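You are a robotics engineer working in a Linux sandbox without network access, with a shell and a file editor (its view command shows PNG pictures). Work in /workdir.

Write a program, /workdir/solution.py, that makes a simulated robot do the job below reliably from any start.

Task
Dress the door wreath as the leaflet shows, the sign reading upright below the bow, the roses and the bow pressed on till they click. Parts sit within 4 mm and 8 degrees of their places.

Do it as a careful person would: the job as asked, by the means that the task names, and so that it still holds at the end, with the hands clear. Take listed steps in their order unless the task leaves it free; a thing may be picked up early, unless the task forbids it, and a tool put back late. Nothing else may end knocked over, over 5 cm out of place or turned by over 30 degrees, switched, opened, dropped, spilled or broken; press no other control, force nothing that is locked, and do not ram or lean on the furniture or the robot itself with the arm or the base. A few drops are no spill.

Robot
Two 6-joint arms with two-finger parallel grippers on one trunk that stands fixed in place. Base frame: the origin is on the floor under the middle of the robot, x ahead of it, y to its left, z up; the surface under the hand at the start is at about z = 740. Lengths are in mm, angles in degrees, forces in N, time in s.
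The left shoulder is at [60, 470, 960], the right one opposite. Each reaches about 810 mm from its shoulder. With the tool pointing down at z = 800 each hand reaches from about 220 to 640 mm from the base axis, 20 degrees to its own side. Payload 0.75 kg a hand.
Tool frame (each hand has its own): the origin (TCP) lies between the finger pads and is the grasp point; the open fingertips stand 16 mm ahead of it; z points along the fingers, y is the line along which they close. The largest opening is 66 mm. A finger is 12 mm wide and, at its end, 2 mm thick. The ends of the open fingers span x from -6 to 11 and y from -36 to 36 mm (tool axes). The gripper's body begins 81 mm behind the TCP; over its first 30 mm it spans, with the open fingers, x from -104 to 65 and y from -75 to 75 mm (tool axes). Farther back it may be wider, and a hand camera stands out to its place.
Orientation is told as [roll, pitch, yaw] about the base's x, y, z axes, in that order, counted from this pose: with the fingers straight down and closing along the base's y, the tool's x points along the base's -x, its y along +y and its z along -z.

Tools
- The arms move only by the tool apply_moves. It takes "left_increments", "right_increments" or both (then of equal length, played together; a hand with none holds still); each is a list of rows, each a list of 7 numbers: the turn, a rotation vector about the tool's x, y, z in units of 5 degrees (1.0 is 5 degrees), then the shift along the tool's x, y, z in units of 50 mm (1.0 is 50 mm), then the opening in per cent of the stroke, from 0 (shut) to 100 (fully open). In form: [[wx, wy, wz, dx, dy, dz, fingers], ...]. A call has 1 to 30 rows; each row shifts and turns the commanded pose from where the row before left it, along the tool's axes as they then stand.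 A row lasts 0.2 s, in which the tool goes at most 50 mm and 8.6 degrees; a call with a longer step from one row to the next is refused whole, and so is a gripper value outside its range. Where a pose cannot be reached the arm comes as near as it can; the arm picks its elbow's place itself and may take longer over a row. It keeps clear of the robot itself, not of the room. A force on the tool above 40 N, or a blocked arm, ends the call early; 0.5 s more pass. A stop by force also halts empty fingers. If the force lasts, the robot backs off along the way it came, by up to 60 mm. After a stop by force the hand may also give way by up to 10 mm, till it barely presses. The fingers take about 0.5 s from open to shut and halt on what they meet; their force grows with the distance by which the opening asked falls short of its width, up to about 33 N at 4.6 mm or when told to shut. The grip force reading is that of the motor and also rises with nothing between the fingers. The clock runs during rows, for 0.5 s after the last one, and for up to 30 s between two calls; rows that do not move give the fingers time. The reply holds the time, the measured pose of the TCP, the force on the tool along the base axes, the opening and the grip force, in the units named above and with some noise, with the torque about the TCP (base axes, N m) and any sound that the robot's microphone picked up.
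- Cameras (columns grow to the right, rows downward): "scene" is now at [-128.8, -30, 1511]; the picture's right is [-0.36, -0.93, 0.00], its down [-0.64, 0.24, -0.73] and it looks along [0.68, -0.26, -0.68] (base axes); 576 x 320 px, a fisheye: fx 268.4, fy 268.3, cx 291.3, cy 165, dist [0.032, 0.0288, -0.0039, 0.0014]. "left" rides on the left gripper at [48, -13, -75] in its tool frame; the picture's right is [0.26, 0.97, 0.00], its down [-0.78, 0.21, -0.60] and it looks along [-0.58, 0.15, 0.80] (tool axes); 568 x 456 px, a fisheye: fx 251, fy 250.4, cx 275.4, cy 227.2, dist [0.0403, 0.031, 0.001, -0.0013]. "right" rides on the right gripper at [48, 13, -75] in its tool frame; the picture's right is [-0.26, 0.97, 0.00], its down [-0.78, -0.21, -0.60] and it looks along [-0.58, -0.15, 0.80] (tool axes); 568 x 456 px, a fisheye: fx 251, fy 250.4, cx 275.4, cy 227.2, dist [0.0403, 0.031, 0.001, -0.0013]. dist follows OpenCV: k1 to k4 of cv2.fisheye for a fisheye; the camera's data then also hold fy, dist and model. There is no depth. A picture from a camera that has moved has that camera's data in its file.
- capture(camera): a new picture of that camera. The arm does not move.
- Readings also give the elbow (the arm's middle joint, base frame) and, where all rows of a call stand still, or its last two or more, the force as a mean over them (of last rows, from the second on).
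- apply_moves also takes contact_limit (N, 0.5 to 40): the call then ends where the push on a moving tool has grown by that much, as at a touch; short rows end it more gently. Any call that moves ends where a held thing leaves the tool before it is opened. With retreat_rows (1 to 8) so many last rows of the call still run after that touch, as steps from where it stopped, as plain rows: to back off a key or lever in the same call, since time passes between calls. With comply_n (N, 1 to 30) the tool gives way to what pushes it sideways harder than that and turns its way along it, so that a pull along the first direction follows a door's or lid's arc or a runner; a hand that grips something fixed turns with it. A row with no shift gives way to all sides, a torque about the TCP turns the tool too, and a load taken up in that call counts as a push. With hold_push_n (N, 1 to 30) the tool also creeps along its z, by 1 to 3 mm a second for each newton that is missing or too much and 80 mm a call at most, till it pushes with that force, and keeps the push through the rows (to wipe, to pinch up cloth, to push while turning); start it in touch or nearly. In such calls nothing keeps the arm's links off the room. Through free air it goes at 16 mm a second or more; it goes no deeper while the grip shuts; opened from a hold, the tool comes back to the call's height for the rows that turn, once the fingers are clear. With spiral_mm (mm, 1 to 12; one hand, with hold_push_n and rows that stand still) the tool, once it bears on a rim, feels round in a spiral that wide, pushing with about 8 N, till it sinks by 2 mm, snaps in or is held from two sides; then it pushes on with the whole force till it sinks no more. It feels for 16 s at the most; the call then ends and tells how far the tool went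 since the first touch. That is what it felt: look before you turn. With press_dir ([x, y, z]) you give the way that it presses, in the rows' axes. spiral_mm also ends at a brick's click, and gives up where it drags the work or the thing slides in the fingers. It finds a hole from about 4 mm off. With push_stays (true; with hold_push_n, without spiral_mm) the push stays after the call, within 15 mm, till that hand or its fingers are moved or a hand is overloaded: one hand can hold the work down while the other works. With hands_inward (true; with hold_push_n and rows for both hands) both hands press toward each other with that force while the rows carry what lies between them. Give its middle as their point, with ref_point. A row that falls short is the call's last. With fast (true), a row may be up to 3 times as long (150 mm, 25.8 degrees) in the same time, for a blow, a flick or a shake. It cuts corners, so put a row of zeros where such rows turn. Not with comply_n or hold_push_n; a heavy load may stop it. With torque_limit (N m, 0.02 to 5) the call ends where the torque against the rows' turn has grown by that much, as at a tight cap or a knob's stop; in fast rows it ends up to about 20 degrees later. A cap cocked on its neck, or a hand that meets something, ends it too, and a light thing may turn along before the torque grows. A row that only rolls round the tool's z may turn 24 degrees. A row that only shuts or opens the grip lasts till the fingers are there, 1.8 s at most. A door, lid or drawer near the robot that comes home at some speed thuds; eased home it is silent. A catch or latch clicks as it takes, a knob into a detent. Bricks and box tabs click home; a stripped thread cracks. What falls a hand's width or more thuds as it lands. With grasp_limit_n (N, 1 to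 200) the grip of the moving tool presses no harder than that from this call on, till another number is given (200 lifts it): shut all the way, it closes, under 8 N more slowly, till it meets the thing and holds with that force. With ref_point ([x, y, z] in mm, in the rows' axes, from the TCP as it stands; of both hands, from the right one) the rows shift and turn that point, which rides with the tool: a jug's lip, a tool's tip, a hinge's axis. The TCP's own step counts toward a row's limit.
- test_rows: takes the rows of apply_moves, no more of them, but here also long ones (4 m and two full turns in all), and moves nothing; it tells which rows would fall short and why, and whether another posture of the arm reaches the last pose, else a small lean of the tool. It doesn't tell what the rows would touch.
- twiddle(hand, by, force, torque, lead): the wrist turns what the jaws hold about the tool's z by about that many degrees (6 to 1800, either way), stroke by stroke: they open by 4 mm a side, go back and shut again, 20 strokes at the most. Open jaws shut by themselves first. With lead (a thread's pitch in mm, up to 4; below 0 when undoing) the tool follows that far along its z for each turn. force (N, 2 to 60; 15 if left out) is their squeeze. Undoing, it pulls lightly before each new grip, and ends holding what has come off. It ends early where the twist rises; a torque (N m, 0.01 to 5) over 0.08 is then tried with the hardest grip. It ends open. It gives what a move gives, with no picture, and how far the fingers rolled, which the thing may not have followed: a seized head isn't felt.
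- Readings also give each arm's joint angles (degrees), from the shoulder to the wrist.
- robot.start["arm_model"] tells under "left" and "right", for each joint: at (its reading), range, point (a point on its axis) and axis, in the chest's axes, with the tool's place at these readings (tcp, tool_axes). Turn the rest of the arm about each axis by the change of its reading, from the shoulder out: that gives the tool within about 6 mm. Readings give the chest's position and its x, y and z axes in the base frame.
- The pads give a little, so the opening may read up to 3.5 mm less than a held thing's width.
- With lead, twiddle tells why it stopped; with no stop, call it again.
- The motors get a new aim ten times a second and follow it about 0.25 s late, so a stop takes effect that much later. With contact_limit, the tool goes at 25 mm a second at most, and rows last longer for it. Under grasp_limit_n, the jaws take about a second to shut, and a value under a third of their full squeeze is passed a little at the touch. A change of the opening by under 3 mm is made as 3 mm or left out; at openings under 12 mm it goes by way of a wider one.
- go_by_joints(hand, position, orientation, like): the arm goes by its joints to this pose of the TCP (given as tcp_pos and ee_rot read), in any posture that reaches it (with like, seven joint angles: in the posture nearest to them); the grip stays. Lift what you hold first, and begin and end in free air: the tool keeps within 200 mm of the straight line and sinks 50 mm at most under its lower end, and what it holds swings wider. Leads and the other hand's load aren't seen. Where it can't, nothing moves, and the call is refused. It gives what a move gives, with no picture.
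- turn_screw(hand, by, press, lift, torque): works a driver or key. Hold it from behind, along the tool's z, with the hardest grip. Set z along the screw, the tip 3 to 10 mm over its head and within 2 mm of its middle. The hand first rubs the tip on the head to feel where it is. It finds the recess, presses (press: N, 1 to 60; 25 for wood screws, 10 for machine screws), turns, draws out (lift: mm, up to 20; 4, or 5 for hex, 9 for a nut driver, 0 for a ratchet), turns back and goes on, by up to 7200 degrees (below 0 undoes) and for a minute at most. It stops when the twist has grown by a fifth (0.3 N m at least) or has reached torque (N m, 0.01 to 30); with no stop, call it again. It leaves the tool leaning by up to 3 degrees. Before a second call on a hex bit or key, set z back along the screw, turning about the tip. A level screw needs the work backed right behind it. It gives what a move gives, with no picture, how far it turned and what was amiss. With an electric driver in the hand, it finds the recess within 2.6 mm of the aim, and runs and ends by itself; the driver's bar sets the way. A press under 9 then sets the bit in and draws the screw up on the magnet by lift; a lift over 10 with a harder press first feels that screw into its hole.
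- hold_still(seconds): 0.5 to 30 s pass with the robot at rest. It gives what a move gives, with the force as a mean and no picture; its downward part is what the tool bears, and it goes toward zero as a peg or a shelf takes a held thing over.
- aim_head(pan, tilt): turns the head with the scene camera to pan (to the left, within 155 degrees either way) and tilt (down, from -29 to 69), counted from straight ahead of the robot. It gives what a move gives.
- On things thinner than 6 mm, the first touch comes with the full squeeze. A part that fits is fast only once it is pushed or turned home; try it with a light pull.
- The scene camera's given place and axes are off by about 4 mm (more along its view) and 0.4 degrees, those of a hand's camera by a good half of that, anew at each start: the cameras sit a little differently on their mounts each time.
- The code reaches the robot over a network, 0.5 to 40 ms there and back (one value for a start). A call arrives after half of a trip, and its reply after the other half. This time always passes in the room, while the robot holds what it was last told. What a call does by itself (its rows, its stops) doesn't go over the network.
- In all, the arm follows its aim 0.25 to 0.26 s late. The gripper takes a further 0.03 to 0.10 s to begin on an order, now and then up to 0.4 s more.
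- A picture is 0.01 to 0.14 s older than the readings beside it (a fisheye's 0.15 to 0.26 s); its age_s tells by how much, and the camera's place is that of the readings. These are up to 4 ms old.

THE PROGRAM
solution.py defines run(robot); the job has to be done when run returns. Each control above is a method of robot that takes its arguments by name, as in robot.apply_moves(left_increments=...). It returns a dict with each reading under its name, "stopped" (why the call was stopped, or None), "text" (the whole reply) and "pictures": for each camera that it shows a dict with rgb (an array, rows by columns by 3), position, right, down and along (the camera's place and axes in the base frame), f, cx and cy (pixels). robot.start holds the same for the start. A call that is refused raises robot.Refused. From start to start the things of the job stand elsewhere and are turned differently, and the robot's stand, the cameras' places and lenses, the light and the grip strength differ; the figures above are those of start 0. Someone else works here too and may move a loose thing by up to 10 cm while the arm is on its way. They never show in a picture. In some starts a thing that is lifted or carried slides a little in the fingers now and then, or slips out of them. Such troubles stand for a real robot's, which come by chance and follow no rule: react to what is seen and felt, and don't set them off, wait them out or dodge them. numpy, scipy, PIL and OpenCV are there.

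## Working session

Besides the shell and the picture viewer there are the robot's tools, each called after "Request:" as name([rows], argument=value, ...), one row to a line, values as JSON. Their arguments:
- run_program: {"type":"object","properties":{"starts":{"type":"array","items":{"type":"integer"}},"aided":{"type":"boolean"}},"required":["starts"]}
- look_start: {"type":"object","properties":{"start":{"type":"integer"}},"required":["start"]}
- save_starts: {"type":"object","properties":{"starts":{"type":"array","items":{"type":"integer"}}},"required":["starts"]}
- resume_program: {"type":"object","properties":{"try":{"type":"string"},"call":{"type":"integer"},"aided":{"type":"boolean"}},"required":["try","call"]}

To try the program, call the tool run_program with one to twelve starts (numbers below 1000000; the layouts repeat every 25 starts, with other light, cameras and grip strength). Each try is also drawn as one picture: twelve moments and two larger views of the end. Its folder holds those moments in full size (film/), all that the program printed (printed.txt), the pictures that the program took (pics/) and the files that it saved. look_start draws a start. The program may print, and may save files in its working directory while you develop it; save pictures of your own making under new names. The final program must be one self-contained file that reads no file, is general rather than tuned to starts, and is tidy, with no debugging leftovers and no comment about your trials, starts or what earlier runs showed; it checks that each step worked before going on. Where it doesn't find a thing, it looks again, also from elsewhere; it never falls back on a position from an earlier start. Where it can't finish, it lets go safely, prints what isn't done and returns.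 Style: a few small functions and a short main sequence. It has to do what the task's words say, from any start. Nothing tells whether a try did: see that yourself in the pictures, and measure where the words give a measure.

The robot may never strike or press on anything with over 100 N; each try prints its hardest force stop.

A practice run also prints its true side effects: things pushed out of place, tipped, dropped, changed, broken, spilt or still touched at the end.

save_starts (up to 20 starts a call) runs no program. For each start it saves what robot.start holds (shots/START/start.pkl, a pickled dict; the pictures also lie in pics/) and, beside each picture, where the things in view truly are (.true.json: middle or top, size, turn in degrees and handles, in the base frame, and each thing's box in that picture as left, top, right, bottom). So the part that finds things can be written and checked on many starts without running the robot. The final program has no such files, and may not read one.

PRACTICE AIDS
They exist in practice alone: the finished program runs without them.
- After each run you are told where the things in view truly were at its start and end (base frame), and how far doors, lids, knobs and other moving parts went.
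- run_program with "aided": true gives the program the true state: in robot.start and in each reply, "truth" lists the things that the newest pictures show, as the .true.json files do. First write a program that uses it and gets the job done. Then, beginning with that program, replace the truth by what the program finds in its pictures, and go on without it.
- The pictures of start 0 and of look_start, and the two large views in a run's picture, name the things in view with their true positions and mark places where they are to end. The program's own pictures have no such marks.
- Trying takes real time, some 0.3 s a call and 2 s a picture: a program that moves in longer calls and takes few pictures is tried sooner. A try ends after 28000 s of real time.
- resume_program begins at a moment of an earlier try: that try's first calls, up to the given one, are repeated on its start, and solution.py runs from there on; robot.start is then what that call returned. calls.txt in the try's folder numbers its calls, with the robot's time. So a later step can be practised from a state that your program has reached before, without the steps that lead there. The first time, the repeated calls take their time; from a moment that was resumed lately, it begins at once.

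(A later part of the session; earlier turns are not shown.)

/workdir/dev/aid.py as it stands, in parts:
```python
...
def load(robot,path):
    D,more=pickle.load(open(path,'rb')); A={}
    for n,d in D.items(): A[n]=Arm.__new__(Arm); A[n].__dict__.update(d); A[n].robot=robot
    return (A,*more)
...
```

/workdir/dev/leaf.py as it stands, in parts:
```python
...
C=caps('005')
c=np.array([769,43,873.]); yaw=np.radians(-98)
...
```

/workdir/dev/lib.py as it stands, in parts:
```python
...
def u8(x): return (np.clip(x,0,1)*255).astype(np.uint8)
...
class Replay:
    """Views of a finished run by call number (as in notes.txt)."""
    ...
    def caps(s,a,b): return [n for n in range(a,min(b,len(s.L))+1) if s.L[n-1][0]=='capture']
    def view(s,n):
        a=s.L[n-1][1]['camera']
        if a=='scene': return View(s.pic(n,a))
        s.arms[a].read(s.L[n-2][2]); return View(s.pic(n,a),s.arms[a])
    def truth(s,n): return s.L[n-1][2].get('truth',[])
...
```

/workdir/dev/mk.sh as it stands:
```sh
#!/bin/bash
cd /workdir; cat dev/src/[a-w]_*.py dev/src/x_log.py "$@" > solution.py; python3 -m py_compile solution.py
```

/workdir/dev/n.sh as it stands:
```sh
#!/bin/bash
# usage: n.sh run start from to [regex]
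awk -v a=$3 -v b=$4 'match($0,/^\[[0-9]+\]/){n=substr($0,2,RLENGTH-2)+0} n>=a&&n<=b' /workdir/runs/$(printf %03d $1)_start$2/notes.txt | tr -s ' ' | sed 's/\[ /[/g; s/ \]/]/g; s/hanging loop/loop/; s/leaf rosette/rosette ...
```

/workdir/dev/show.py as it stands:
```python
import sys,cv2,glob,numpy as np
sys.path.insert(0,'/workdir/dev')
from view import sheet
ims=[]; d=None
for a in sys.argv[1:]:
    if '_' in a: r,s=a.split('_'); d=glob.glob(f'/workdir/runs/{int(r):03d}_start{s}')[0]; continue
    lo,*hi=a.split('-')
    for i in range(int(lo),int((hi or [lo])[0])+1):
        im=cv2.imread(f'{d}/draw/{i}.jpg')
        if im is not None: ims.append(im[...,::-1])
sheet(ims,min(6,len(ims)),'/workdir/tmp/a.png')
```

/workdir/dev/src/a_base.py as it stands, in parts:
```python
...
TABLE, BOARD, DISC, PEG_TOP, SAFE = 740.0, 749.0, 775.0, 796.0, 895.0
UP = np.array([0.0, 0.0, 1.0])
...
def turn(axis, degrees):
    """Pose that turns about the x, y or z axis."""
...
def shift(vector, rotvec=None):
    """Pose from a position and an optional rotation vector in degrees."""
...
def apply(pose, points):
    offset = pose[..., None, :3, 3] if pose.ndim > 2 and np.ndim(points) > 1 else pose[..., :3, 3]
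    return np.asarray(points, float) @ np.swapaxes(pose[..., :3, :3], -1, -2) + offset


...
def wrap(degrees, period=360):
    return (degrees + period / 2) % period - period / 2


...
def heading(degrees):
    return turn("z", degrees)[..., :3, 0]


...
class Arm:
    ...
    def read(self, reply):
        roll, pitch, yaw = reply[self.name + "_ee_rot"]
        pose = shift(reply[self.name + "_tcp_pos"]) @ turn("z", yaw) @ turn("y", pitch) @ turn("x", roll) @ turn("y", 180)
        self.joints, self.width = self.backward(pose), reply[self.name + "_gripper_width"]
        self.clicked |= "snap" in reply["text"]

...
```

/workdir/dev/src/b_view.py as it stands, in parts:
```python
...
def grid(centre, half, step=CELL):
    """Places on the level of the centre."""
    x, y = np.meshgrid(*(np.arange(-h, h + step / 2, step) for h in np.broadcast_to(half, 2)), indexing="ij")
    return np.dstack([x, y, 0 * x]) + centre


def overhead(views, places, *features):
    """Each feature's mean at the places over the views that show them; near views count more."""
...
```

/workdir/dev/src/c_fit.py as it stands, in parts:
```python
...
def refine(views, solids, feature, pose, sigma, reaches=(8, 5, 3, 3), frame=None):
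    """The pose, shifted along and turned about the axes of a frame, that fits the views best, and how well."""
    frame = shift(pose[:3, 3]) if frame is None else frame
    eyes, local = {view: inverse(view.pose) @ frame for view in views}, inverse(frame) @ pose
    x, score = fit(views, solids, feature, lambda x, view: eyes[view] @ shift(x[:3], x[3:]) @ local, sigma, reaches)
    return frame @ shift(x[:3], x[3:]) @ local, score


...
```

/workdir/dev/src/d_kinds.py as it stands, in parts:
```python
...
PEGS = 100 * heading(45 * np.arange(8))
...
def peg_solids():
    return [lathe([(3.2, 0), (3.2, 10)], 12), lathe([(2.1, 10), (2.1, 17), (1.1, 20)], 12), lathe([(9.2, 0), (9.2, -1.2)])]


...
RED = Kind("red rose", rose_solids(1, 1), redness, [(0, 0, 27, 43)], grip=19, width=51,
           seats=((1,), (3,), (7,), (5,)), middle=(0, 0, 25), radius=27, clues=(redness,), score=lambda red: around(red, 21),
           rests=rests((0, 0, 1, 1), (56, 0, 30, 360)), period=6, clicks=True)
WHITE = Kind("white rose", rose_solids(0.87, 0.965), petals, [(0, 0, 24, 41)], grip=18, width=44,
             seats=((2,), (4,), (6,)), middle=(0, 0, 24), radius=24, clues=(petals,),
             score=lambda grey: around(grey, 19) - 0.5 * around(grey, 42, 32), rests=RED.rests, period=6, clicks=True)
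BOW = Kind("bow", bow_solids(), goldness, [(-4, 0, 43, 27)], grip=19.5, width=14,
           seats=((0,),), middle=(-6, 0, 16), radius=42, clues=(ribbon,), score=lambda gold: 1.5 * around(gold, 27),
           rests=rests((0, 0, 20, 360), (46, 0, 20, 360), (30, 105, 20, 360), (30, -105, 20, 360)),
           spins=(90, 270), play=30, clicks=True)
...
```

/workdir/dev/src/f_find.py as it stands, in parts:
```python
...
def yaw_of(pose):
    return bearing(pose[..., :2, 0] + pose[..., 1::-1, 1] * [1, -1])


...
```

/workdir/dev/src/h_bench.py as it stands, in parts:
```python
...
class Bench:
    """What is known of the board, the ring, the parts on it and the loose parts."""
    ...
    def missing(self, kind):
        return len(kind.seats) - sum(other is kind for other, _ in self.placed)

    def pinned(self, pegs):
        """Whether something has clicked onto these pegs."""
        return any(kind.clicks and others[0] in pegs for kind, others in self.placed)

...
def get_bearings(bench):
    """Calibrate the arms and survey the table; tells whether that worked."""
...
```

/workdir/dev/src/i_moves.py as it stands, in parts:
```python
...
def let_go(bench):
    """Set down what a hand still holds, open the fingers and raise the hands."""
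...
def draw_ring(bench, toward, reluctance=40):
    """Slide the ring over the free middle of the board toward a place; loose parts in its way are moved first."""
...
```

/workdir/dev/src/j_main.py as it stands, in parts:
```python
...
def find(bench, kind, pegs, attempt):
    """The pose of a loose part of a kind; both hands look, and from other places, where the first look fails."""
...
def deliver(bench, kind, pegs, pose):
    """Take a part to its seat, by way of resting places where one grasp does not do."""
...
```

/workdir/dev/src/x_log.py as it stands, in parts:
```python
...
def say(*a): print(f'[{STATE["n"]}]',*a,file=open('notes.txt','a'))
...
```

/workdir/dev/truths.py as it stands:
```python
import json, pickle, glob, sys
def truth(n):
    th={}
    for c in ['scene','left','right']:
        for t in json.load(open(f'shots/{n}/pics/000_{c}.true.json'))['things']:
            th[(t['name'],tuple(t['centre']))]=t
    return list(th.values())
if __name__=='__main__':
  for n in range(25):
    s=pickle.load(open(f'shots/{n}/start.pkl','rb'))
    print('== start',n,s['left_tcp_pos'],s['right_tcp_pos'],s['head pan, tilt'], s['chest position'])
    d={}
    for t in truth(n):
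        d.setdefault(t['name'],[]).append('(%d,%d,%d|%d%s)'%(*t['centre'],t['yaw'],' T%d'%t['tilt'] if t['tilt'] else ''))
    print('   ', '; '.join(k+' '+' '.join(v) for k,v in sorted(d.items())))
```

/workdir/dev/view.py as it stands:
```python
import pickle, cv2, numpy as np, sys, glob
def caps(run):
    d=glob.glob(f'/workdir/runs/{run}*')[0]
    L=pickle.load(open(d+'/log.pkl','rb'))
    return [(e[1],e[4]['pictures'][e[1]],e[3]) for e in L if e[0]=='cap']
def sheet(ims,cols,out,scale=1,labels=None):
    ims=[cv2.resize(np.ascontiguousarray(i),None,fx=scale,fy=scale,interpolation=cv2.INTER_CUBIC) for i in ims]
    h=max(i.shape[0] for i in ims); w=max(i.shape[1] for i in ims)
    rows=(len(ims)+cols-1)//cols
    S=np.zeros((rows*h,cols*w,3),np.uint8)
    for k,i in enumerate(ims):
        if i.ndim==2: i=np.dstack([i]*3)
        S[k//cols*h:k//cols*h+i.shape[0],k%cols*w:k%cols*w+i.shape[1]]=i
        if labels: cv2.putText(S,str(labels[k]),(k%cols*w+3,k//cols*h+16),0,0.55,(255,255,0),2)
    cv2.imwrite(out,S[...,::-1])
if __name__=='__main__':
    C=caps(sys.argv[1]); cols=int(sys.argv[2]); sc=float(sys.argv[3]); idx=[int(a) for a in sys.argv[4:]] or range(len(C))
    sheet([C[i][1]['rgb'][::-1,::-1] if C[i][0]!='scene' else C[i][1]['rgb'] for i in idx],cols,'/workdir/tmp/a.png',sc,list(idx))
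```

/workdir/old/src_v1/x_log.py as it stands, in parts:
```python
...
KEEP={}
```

```bash
cd /workdir; cat > tmp/fl.py <<'EOF'
import sys,pickle,glob
L=pickle.load(open(f'/workdir/runs/{int(sys.argv[1]):03d}_start{sys.argv[2]}/log.pkl','rb')); a=sys.argv[3]
for rg in sys.argv[4:]:
  lo,hi=map(int,rg.split('-'))
  for n in range(lo,hi+1):
    nm,kw,r=L[n-1]
    if nm=='capture': print(n,'capture'); continue
    print(n,round(r['time_s'],1),r[a+'_tcp_pos'],r[a+'_wrist_force'],r[a+'_gripper_width'],r[a+'_grip_force'],{k:v for k,v in kw.items() if 'incr' not in k and k!='press_dir'},(r['stopped'] or '')[:70],[l for l in r['text'].split('\n') if 'heard' in l])
EOF
python3 tmp/fl.py 29 21 right 1100-1107 1172-1179 1292-1299; W=150 dev/n.sh 29 21 1340 2060 "ring|hover|press 28" | awk 'NR%4==1' | head -24; python3 dev/show.py 29_21 162-173
```

```text
1100 1552.6 [317.1, 14.0, 830.2] [2.5, 4.5, 1.8] 44.8 32.9 {}  []
1101 1553.5 [318.2, 15.9, 833.9] [-4.8, -9.6, 0.7] 44.8 33.2 {}  []
1102 1554.5 [317.0, 14.4, 831.5] [5.2, 11.2, -2.0] 44.8 33.3 {}  []
1103 capture
1104 1555.5 [317.1, 15.3, 827.7] [-4.9, -8.2, 0.8] 44.8 32.9 {}  []
1105 1573.2 [317.7, 14.6, 819.3] [4.6, 9.5, 7.3] 44.8 32.5 {'hold_push_n': 5, 'spiral_mm': 4}  []
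1106 1574.2 [317.6, 14.1, 818.3] [3.6, 9.7, 17.9] 44.8 33.3 {}  []
1107 1575.1 [317.7, 13.8, 817.7] [0.7, 3.6, 21.5] 44.8 33.0 {}  ['heard: snap']
1172 capture
1173 1662.7 [420.1, -89.1, 829.2] [1.3, 0.3, 2.3] 44.8 32.9 {}  []
1174 1680.6 [422.0, -89.7, 817.9] [-3.9, -2.7, 8.8] 44.8 33.4 {'hold_push_n': 5, 'spiral_mm': 4}  []
1175 1681.5 [422.1, -89.9, 817.6] [-1.9, -0.7, 20.9] 44.8 32.8 {}  []
1176 1682.5 [422.0, -90.0, 817.5] [-1.6, -0.5, 23.7] 44.8 32.7 {}  []
1177 1683.4 [422.0, -89.8, 817.4] [1.9, 3.3, 32.1] 44.8 33.1 {}  []
1178 1684.4 [422.0, -89.8, 817.3] [-0.3, 0.0, 37.4] 44.8 33.1 {}  []
1179 1685.5 [421.9, -89.5, 817.8] [-4.8, -3.1, 10.3] 44.8 33.2 {}  []
1292 capture
1293 1862.4 [423.0, -89.3, 830.7] [-4.0, -4.2, 1.5] 45.0 32.6 {}  []
1294 1866.8 [425.7, -89.7, 819.2] [3.0, 3.3, 5.4] 45.0 32.9 {'hold_push_n': 5, 'spiral_mm': 4} stopped in row 3 (right hand): it sank and bears again, or is held fro []
1295 1867.7 [425.6, -90.0, 819.0] [2.0, 1.3, 13.1] 45.0 32.5 {}  []
1296 1868.6 [425.5, -90.2, 818.9] [2.3, 3.4, 18.5] 45.0 32.9 {}  []
1297 1869.6 [425.2, -90.5, 818.8] [1.9, 1.6, 22.1] 45.0 33.3 {}  []
1298 1870.5 [425.2, -90.5, 818.7] [3.8, 4.5, 28.2] 45.0 33.2 {}  []
1299 1871.7 [425.0, -90.3, 819.3] [2.3, 2.3, 4.7] 45.0 33.3 {}  []
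[1372] ring 0.51 [433.1 5.6 775.1] -4.7 [1.9 0.6 0.7] ringerr [5.1 -2.4] -0.7 #194
[1417] press 28 False [0.9 -0.2 0.2]
[1435] press 28 False [1.3 -1.3 1.2]
[1453] press 28 False [-0.9 -0.5 1.5]
[1530] hover [0.2 0.5 14.1] [47 40 75 -4 61 43] TRUE [2.2 3.3 8.5] tilt 1 yaw -1
[1548] hover [0.6 0.3 14.5] [47 40 75 -5 61 43] TRUE [0.5 0.5 8.5] tilt 1 yaw -2
[1566] hover [-0.3 -0.6 13.8] [47 39 76 -5 61 44] TRUE [0.9 -2 7.5] tilt 1 yaw -1
[1649] ring 0.55 [444.2 -4.5 770.8] -8.1 [0.1 -0.1 0.4] ringerr [7.2 -3.5] -0.1 #241
[1666] ring 0.53 [446.2 -6.9 771.4] -7.6 [0.1 -0.1 0] ringerr [7.2 -2.9] -0.6 #245
[1686] ring 0.52 [446.8 -10.7 771] -9.0 [0.1 -0.2 -0.2] ringerr [6.8 -3.7] -1.0 #249
[1764] ring 0.51 [447.8 -9.7 770.6] -8.6 [1.2 -1 -3.9] ringerr [6.8 -2.7] -0.6 #258
[1783] ring 0.5 [448.7 -8.1 770.7] -8.2 [0.9 2 -0.1] ringerr [6.7 -3.1] -0.2 #262
[1802] ring 0.51 [452.3 -8.6 770.9] -7.9 [3.6 -0.2 0] ringerr [6.3 -3.6] -0.9 #266
[1854] ring 0.45 [452.4 -10.8 774.1] -8.8 [0.1 -1.7 3.3] ringerr [5.4 -2.8] -0.8 #270
[1899] press 28 False [3.2 1.6 3]
[1917] press 28 False [1.6 -1 3]
[1934] press 28 False [-0.8 0.4 3.2]
[2012] hover [0.5 0.5 15.3] [45 40 75 -5 61 45] TRUE [2.4 2.5 7.5] tilt 2 yaw 0
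[2034] hover [-0.6 -0.3 14] [45 40 75 -5 61 44] TRUE [-0.4 0.8 7.5] tilt 1 yaw 0
[2051] hover [0.3 -0.2 15.1] [45 40 73 -5 62 44] TRUE [0.6 -1.2 8.5] tilt 1 yaw 0
```

View /workdir/tmp/a.png

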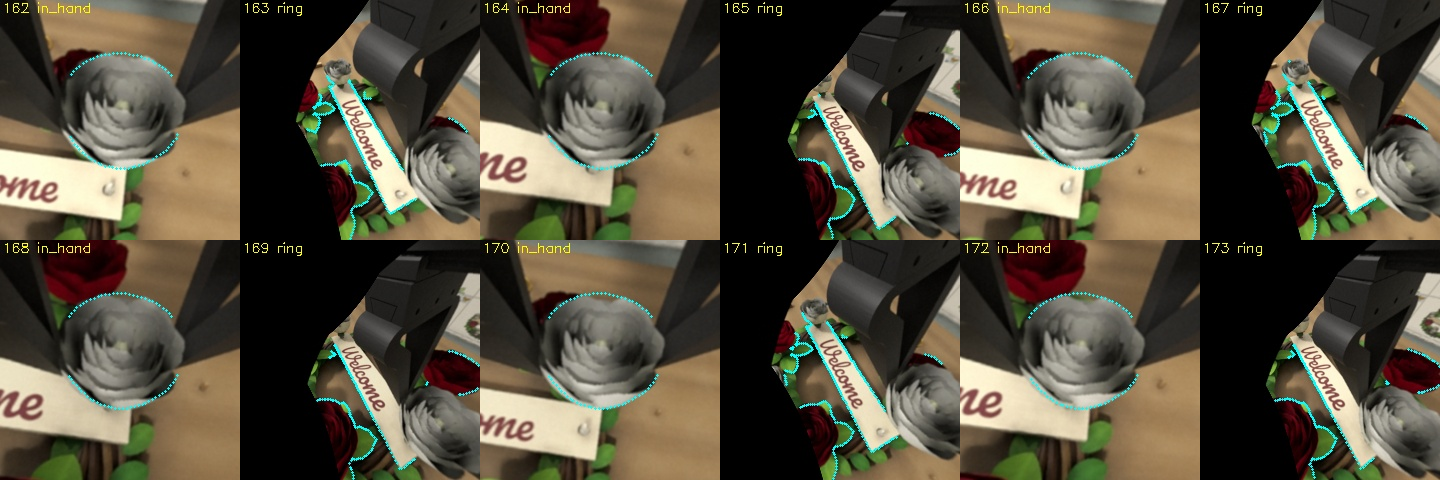

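Request:
look_start(start=21)

```text
time_s: 0.0
left_tcp_pos: [371.1, 190.9, 1005.5]
left_ee_rot: [0.6, 0.6, -0.2]
left_wrist_force: [0.2, -0.9, -0.3]
left_wrist_torque: [0.0, 0.0, -0.03]
left_gripper_width: 65.9
left_grip_force: 0.1
left_joint angles: [41.9, 12.5, 0.0, 84.2, 0.0, 84.3, 41.7]
left_elbow: [152.0, 388.0, 1240.1]
right_tcp_pos: [378.1, -175.7, 989.4]
right_ee_rot: [-0.7, 0.6, 0.2]
right_wrist_force: [0.3, 0.2, 0.8]
right_wrist_torque: [0.02, 0.01, -0.01]
right_gripper_width: 65.9
right_grip_force: 0.0
right_joint angles: [42.8, 16.0, 0.0, 82.3, -0.1, 82.7, 42.6]
right_elbow: [162.0, -375.0, 1232.1]
chest position: [0.0, 0.0, 960.0]
chest axes: [[1.0, 0.0, 0.0], [0.0, 1.0, 0.0], [0.0, 0.0, 1.0]]
head pan, tilt: [-0.7, 68.8]
pictures: runs/030_start21/pics/000_scene.png, runs/030_start21/pics/000_right.png, runs/030_start21/pics/000_left.png
```

```bash
cd /workdir; ls shots/21 shots/21/pics pics 2>/dev/null | head -40; python3 - <<'EOF'
import json
for n in(0,21):
    d=json.load(open(f'/workdir/shots/{n}/pics/000_scene.true.json'))
    for t in (d if isinstance(d,list) else d.get('things',d)):
        if 'vine' in str(t) or 'leaflet' in str(t): print(n,t)
EOF
```

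```text
pics:

shots/21:
pics
start.pkl

shots/21/pics:
000_left.json
000_left.png
000_left.true.json
000_right.json
000_right.png
000_right.true.json
000_scene.json
000_scene.png
000_scene.true.json
0 {'name': 'vine ring', 'centre': [490.0, -70.0, 772.0], 'size': [244.0, 244.0, 47.0], 'yaw': -90.0, 'tilt': 0, 'foot_top_z': [749.0, 796.0], 'box': [204, 179, 276, 237]}
21 {'name': 'vine ring', 'centre': [422.0, 10.0, 772.0], 'size': [244.0, 244.0, 47.0], 'yaw': 179.0, 'tilt': 0, 'foot_top_z': [749.0, 796.0], 'box': [247, 51, 325, 112]}
```

```bash
cd /workdir; python3 - <<'EOF'
import cv2,numpy as np
a=cv2.imread('runs/030_start21/pics/000_scene.png'); b=cv2.imread('start0/pics/000_scene.png'); print(a.shape,b.shape)
h=900
f=lambda i: cv2.resize(i,None,fx=1600/i.shape[1],fy=1600/i.shape[1],interpolation=cv2.INTER_CUBIC)
cv2.imwrite('tmp/a.png',f(a)); cv2.imwrite('tmp/b.png',f(b))
EOF
```

```text
(320, 576, 3) (320, 576, 3)
```

View /workdir/tmp/a.png

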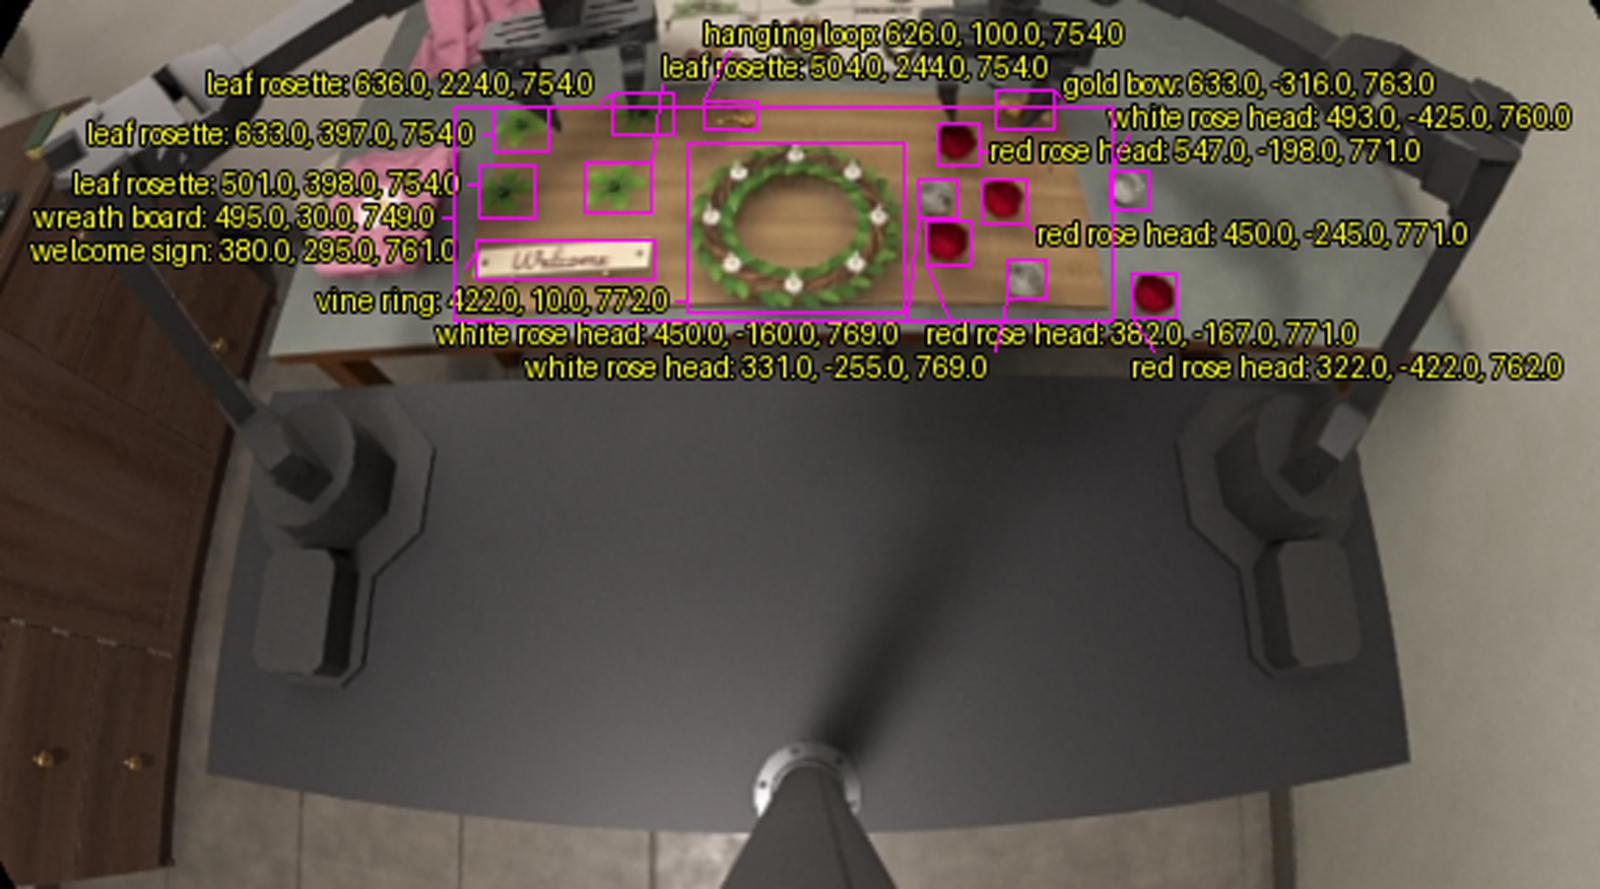

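View /workdir/runs/029_start21/film.png

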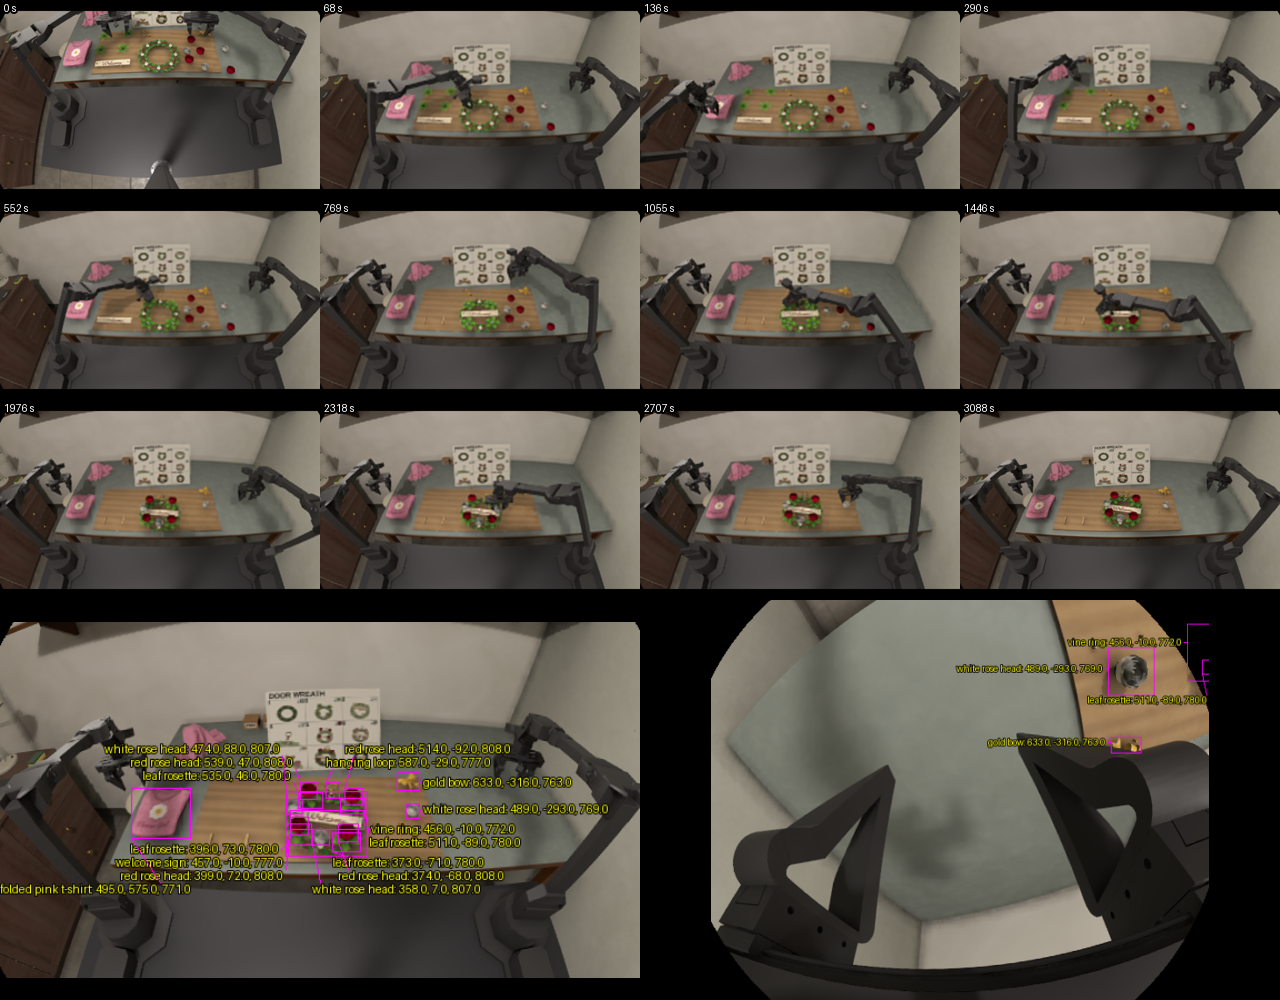

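```bash
cd /workdir; ls -d runs/*_start{1,19,21,23} ; cat dev/leaf.py | head -30; cat > tmp/v5.py <<'EOF'
exec(open('/workdir/dev/lib.py').read())
ims=[];lab=[]
for st in(10,18,19,21):
    R=Replay(29,st); C=[n for n in R.caps(1,110) if R.L[n-1][1]['camera']!='scene'][:18]
    T=[t for t in R.truth(C[3]) if 'vine' in t['name']][0]; P=shift([*T['centre'][:2],770])@turn('z',T['yaw']+90)
    V=[R.view(n) for n in C]
    pl=apply(P,grid([0,0,0],140,.4))
    col=np.dstack(overhead([V[0],V[6],V[7],V[9],V[15],V[16]],pl,*[lambda c,i=i:c[...,i] for i in range(3)])); ims.append(u8(col/np.percentile(col,99.5))[::-1,::-1].copy()); lab.append(f"{st} yaw {T['yaw']}")
sheet(ims,2,'/workdir/tmp/a.png',1,lab)
EOF
python3 tmp/v5.py
```

```text
runs/002_start1
runs/007_start21
runs/020_start1
runs/021_start1
runs/023_start21
runs/024_start1
runs/026_start1
runs/029_start19
runs/029_start21
runs/030_start21
import sys; sys.path.insert(0,'/workdir/dev')
from geo import *; from view import *
C=caps('005')
c=np.array([769,43,873.]); yaw=np.radians(-98)
u=np.array([np.cos(yaw),np.sin(yaw),0]); n=np.array([-np.sin(yaw),np.cos(yaw),0])
t=np.radians(20); v=n*np.sin(t)+np.array([0,0,np.cos(t)])
res=0.25
a=np.arange(-230,230,res); b=np.arange(170,-170,-res)
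X=c+a[None,:,None]*u+b[:,None,None]*v
def rect(i):
    p=C[i][1]; uv=proj(p,X).astype(np.float32)
    im=cv2.remap(p['rgb'],uv[...,0],uv[...,1],cv2.INTER_LANCZOS4).astype(float)
    return np.clip(im*1.9,0,255).astype(np.uint8)
cv2.imwrite('tmp/a.png',rect(4)[...,::-1])
cv2.imwrite('tmp/b.png',np.vstack([rect(2)[100:650],rect(5)[500:1300]])[...,::-1])ls: cannot access 'runs/*_start23': No such file or directory
```

View /workdir/tmp/a.png

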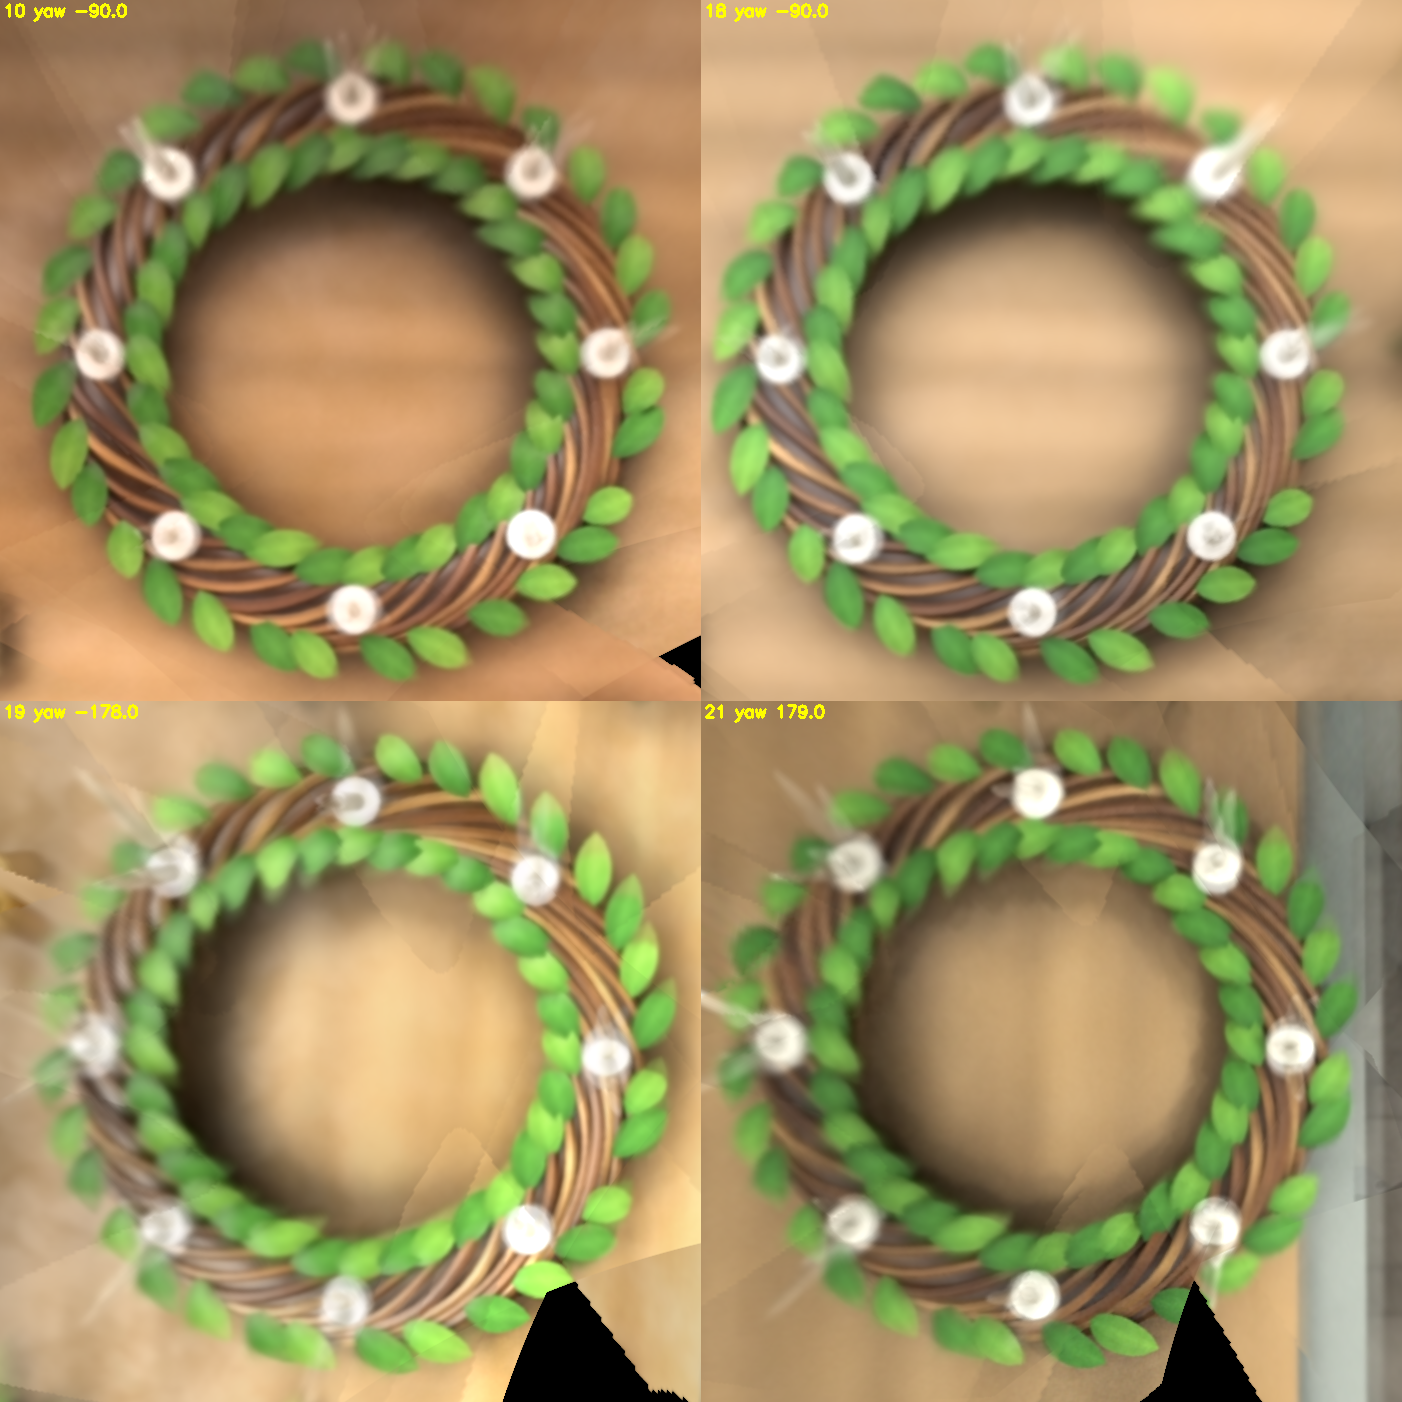

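```bash
cd /workdir; cat > dev/e15.py <<'EOF'
def main(robot):
    bench=KEEP['bench']=Bench(robot); get_bearings(bench)
    off=int(np.rint(wrap(yaw_of(STATE['ring'])-yaw_of(bench.ring))/45)); say('EXP own top is my peg',off%8)
    draw_ring(bench,(330,0))
    def attempt(kind,own):
        pegs=((own+off)%8,)
        try: deliver(bench,kind,pegs,find(bench,kind,pegs,0)); r='CLICK'
        except Trouble as t: r=str(t); let_go(bench)
        say('EXP',kind.name,'own peg',own,'my peg',pegs[0],r); print(kind.name,'own peg',own,'my peg',pegs[0],r)
    if off: plan=[(WHITE,0),(WHITE,2),(BOW,0)]
    else: plan=[(WHITE,0),(RED,6),(WHITE,5),(WHITE,4),(BOW,6),(BOW,0)]
    for kind,own in plan:
        if bench.missing(kind) and not bench.pinned(((own+off)%8,)): attempt(kind,own)
EOF
dev/mk.sh dev/e15.py
```

```text
(no output)
```

Request:
run_program(starts=[10,21], aided=true)

```text
start 10: the program ran to its end; ended at 1181 s after 777 calls; force stops 2, the hardest at 42 N; side effects: none; picture: runs/031_start10/film.png
truly, at the start (base frame, mm): vine ring middle [490.0, -20.0, 772.0], turned -90.0 degrees; leaf rosette middle [667.0, 330.0, 754.0], turned -45.0 degrees; leaf rosette middle [617.0, 191.0, 754.0], turned -65.0 degrees; leaf rosette middle [525.0, 341.0, 754.0], turned 14.0 degrees; leaf rosette middle [504.0, 194.0, 754.0], turned -15.0 degrees; welcome sign middle [380.0, 245.0, 761.0], turned -90.0 degrees; hanging loop middle [612.0, -220.0, 754.0], turned -90.0 degrees; red rose head middle [325.0, -141.0, 771.0], turned -179.0 degrees; red rose head middle [372.0, -472.0, 762.0], turned -29.0 degrees; red rose head middle [365.0, -380.0, 771.0], turned -90.0 degrees; red rose head middle [539.0, -331.0, 771.0], turned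 -7.0 degrees; white rose head middle [343.0, -241.0, 769.0], turned -148.0 degrees; white rose head middle [514.0, -204.0, 769.0], turned -173.0 degrees; white rose head middle [472.0, -472.0, 760.0], turned 89.0 degrees; gold bow middle [662.0, -395.0, 763.0], turned -99.0 degrees; wreath board middle [495.0, -20.0, 749.0], turned -90.0 degrees
truly, at the end (base frame, mm): vine ring middle [430.0, -23.0, 772.0], turned -85.0 degrees; leaf rosette middle [667.0, 330.0, 754.0], turned -45.0 degrees; leaf rosette middle [617.0, 191.0, 754.0], turned -65.0 degrees; leaf rosette middle [525.0, 341.0, 754.0], turned 14.0 degrees; leaf rosette middle [504.0, 194.0, 754.0], turned -15.0 degrees; welcome sign middle [380.0, 245.0, 761.0], turned -90.0 degrees; hanging loop middle [612.0, -220.0, 754.0], turned -90.0 degrees; red rose head middle [386.0, -178.0, 771.0], turned -163.0 degrees; red rose head middle [372.0, -472.0, 762.0], turned -29.0 degrees; red rose head middle [365.0, -380.0, 771.0], turned -90.0 degrees; red rose head middle [539.0, -331.0, 771.0], turned -7.0 degrees; white rose head middle [418.0, -253.0, 769.0], turned -130.0 degrees; white rose head middle [330.0, -32.0, 807.0], turned -40.0 degrees; white rose head middle [472.0, -472.0, 760.0], turned 89.0 degrees; gold bow middle [517.0, -16.0, 800.0], turned -87.0 degrees; wreath board middle [495.0, -20.0, 749.0], turned -90.0 degrees
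white rose own peg 0 my peg 0 the white rose would not go onto its peg
red rose own peg 6 my peg 6 the red rose would not go onto its peg
white rose own peg 5 my peg 5 the white rose would not go onto its peg
white rose own peg 4 my peg 4 CLICK
bow own peg 6 my peg 6 the bow would not go onto its peg
bow own peg 0 my peg 0 CLICK

start 21: the program ran to its end; ended at 566 s after 376 calls; force stops 0; side effects: none; picture: runs/031_start21/film.png
truly, at the start (base frame, mm): vine ring middle [422.0, 10.0, 772.0], turned 179.0 degrees; leaf rosette middle [633.0, 397.0, 754.0], turned -112.0 degrees; leaf rosette middle [636.0, 224.0, 754.0], turned 160.0 degrees; leaf rosette middle [501.0, 398.0, 754.0], turned -154.0 degrees; leaf rosette middle [504.0, 244.0, 754.0], turned -15.0 degrees; welcome sign middle [380.0, 295.0, 761.0], turned -90.0 degrees; hanging loop middle [626.0, 100.0, 754.0], turned -36.0 degrees; red rose head middle [382.0, -167.0, 771.0], turned 0.0 degrees; red rose head middle [450.0, -245.0, 771.0], turned -90.0 degrees; red rose head middle [322.0, -422.0, 762.0], turned -6.0 degrees; red rose head middle [547.0, -198.0, 771.0], turned 108.0 degrees; white rose head middle [331.0, -255.0, 769.0], turned 62.0 degrees; white rose head middle [450.0, -160.0, 769.0], turned -90.0 degrees; white rose head middle [493.0, -425.0, 760.0], turned 127.0 degrees; gold bow middle [633.0, -316.0, 763.0], turned -54.0 degrees; wreath board middle [495.0, 30.0, 749.0], turned -90.0 degrees
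truly, at the end (base frame, mm): vine ring middle [440.0, 3.0, 772.0], turned 171.0 degrees; leaf rosette middle [632.0, 397.0, 754.0], turned -112.0 degrees; leaf rosette middle [636.0, 224.0, 754.0], turned 160.0 degrees; leaf rosette middle [501.0, 398.0, 754.0], turned -154.0 degrees; leaf rosette middle [504.0, 244.0, 754.0], turned -15.0 degrees; welcome sign middle [380.0, 295.0, 761.0], turned -90.0 degrees; hanging loop middle [626.0, 100.0, 754.0], turned -36.0 degrees; red rose head middle [382.0, -167.0, 771.0], turned 0.0 degrees; red rose head middle [450.0, -245.0, 771.0], turned -90.0 degrees; red rose head middle [322.0, -422.0, 762.0], turned -6.0 degrees; red rose head middle [547.0, -198.0, 771.0], turned 108.0 degrees; white rose head middle [331.0, -255.0, 769.0], turned 62.0 degrees; white rose head middle [539.0, -12.0, 807.0], turned 143.0 degrees; white rose head middle [493.0, -425.0, 760.0], turned 127.0 degrees; gold bow middle [413.0, -95.0, 800.0], turned -93.0 degrees; wreath board middle [495.0, 30.0, 749.0], turned -90.0 degrees
white rose own peg 0 my peg 6 the white rose would not go onto its peg
white rose own peg 2 my peg 0 CLICK
bow own peg 0 my peg 6 CLICK
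```

```bash
cd /workdir; cat > tmp/fp1.py <<'EOF'
exec(open('/workdir/dev/lib.py').read())
import re
from multiprocessing import Pool
marks=[s+p for p in PEGS for s in peg_solids()]
def one(a):
    run,st=a; R=Replay(run,st); N=open(R.d+'/notes.txt').read()
    nb=int(re.search(r'\[(\d+)\] board',N)[1]); cal=[int(x) for x in re.findall(r'\[(\d+)\] calibrate',N)]
    C=[n for n in R.caps(1,nb) if R.L[n-1][1]['camera']!='scene']
    T=[t for t in R.truth(C[3]) if 'vine' in t['name']][0]; P=shift([*T['centre'][:2],DISC])@turn('z',T['yaw']+90)
    out={}
    for tag,ns in(('right',[n for n in C if n<=cal[0]]),('left',[n for n in C if cal[-2]<n<=cal[-1]]),('survey',[n for n in C if n>cal[-1]])):
        V=[R.view(n) for n in ns]; Q,s=refine(V,marks,whiteness,P,[5,5,1,.3,.3,3],(12,8,5,3,3))
        ang=np.arange(0,360,1.); rad=np.arange(70,135,1.5)
        im={}
        for z in(-12,-9,-6,-3):
            pl=apply(Q,rad[:,None,None]*heading(ang)[None]+z*UP)
            im[z]=np.dstack(overhead(V,pl,*[lambda c,i=i:c[...,i] for i in range(3)],greenness)).astype(np.float32)
        out[tag]=im
    return a,out
A=[(int(m[1]),int(m[2])) for d in sorted(glob.glob('/workdir/runs/02[789]_start*')+glob.glob('/workdir/runs/026_start1')) for m in [re.search(r'(\d+)_start(\d+)',d)]]
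with Pool(4) as p: D=dict(p.map(one,A))
pickle.dump(D,open('/workdir/tmp/fp.pkl','wb'))
rows=[]
for z in(-12,-9,-6,-3):
    M=np.mean([o[t][z] for o in D.values() for t in('left','right')],0)
    rows+=[u8(M[::-1,:,:3]*1.3),u8(np.dstack([M[::-1,:,3]]*3))]
cv2.imwrite('/workdir/tmp/a.png',cv2.resize(np.vstack(rows)[...,::-1],None,fx=5,fy=3.5,interpolation=cv2.INTER_CUBIC))
EOF
nproc; time python3 tmp/fp1.py
```

```text
2multiprocessing.pool.RemoteTraceback: 
"""
Traceback (most recent call last):
  File "/workdir/tmp/fp1.py", line 6, in one
    run,st=a; R=Replay(run,st); N=open(R.d+'/notes.txt').read()
                ~~~~~~^^^^^^^^
  File "<string>", line 50, in __init__
FileNotFoundError: [Errno 2] No such file or directory: '/workdir/runs/026_start1/log.pkl'
"""

The above exception was the direct cause of the following exception:

Traceback (most recent call last):
  File "/workdir/tmp/fp1.py", line 21, in <module>
    with Pool(4) as p: D=dict(p.map(one,A))
                              ~~~~~^^^^^^^
FileNotFoundError: [Errno 2] No such file or directory: '/workdir/runs/026_start1/log.pkl'

real	0m51.667s
user	1m35.096s
sys	0m3.485s
```

View /workdir/tmp/a.png

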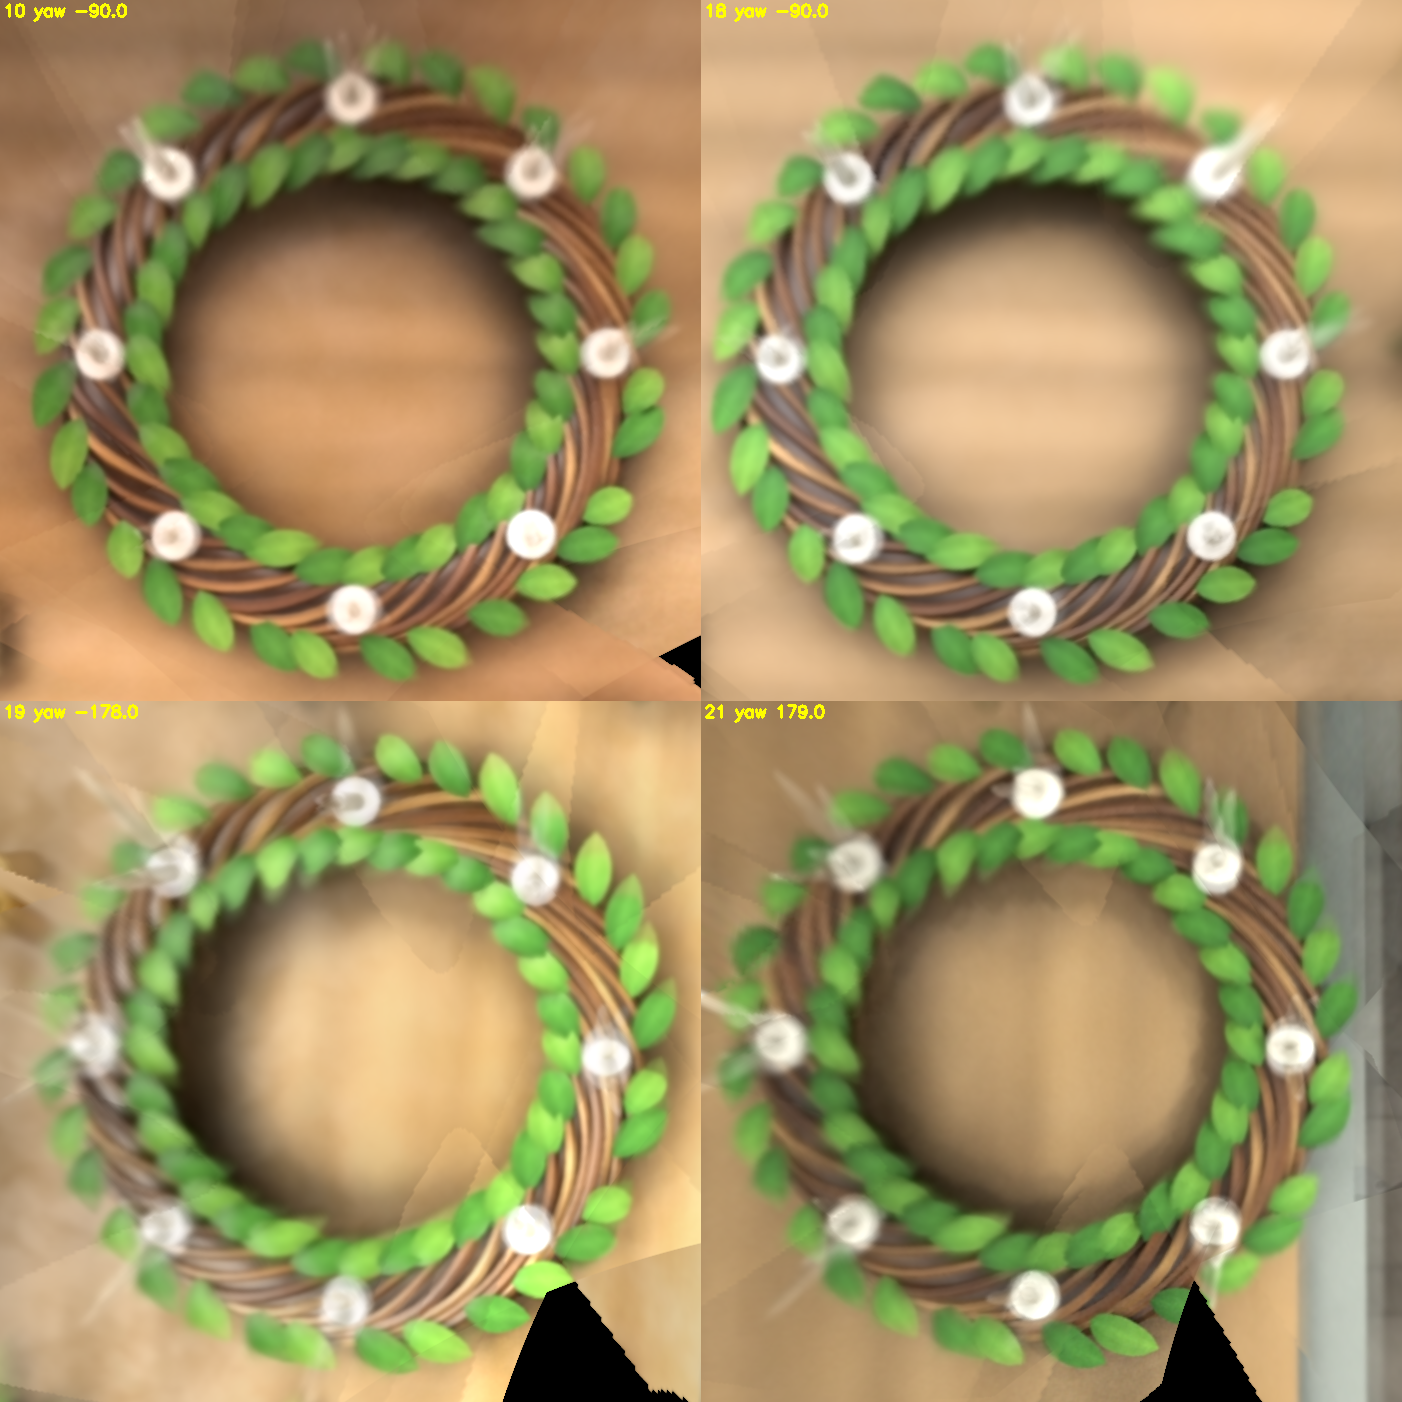

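```bash
cd /workdir; sed -i "s|+glob.glob('/workdir/runs/026_start1')||; s/Pool(4)/Pool(2)/" tmp/fp1.py; time python3 tmp/fp1.py
```

```text
real	0m53.702s
user	1m35.713s
sys	0m1.731s
```

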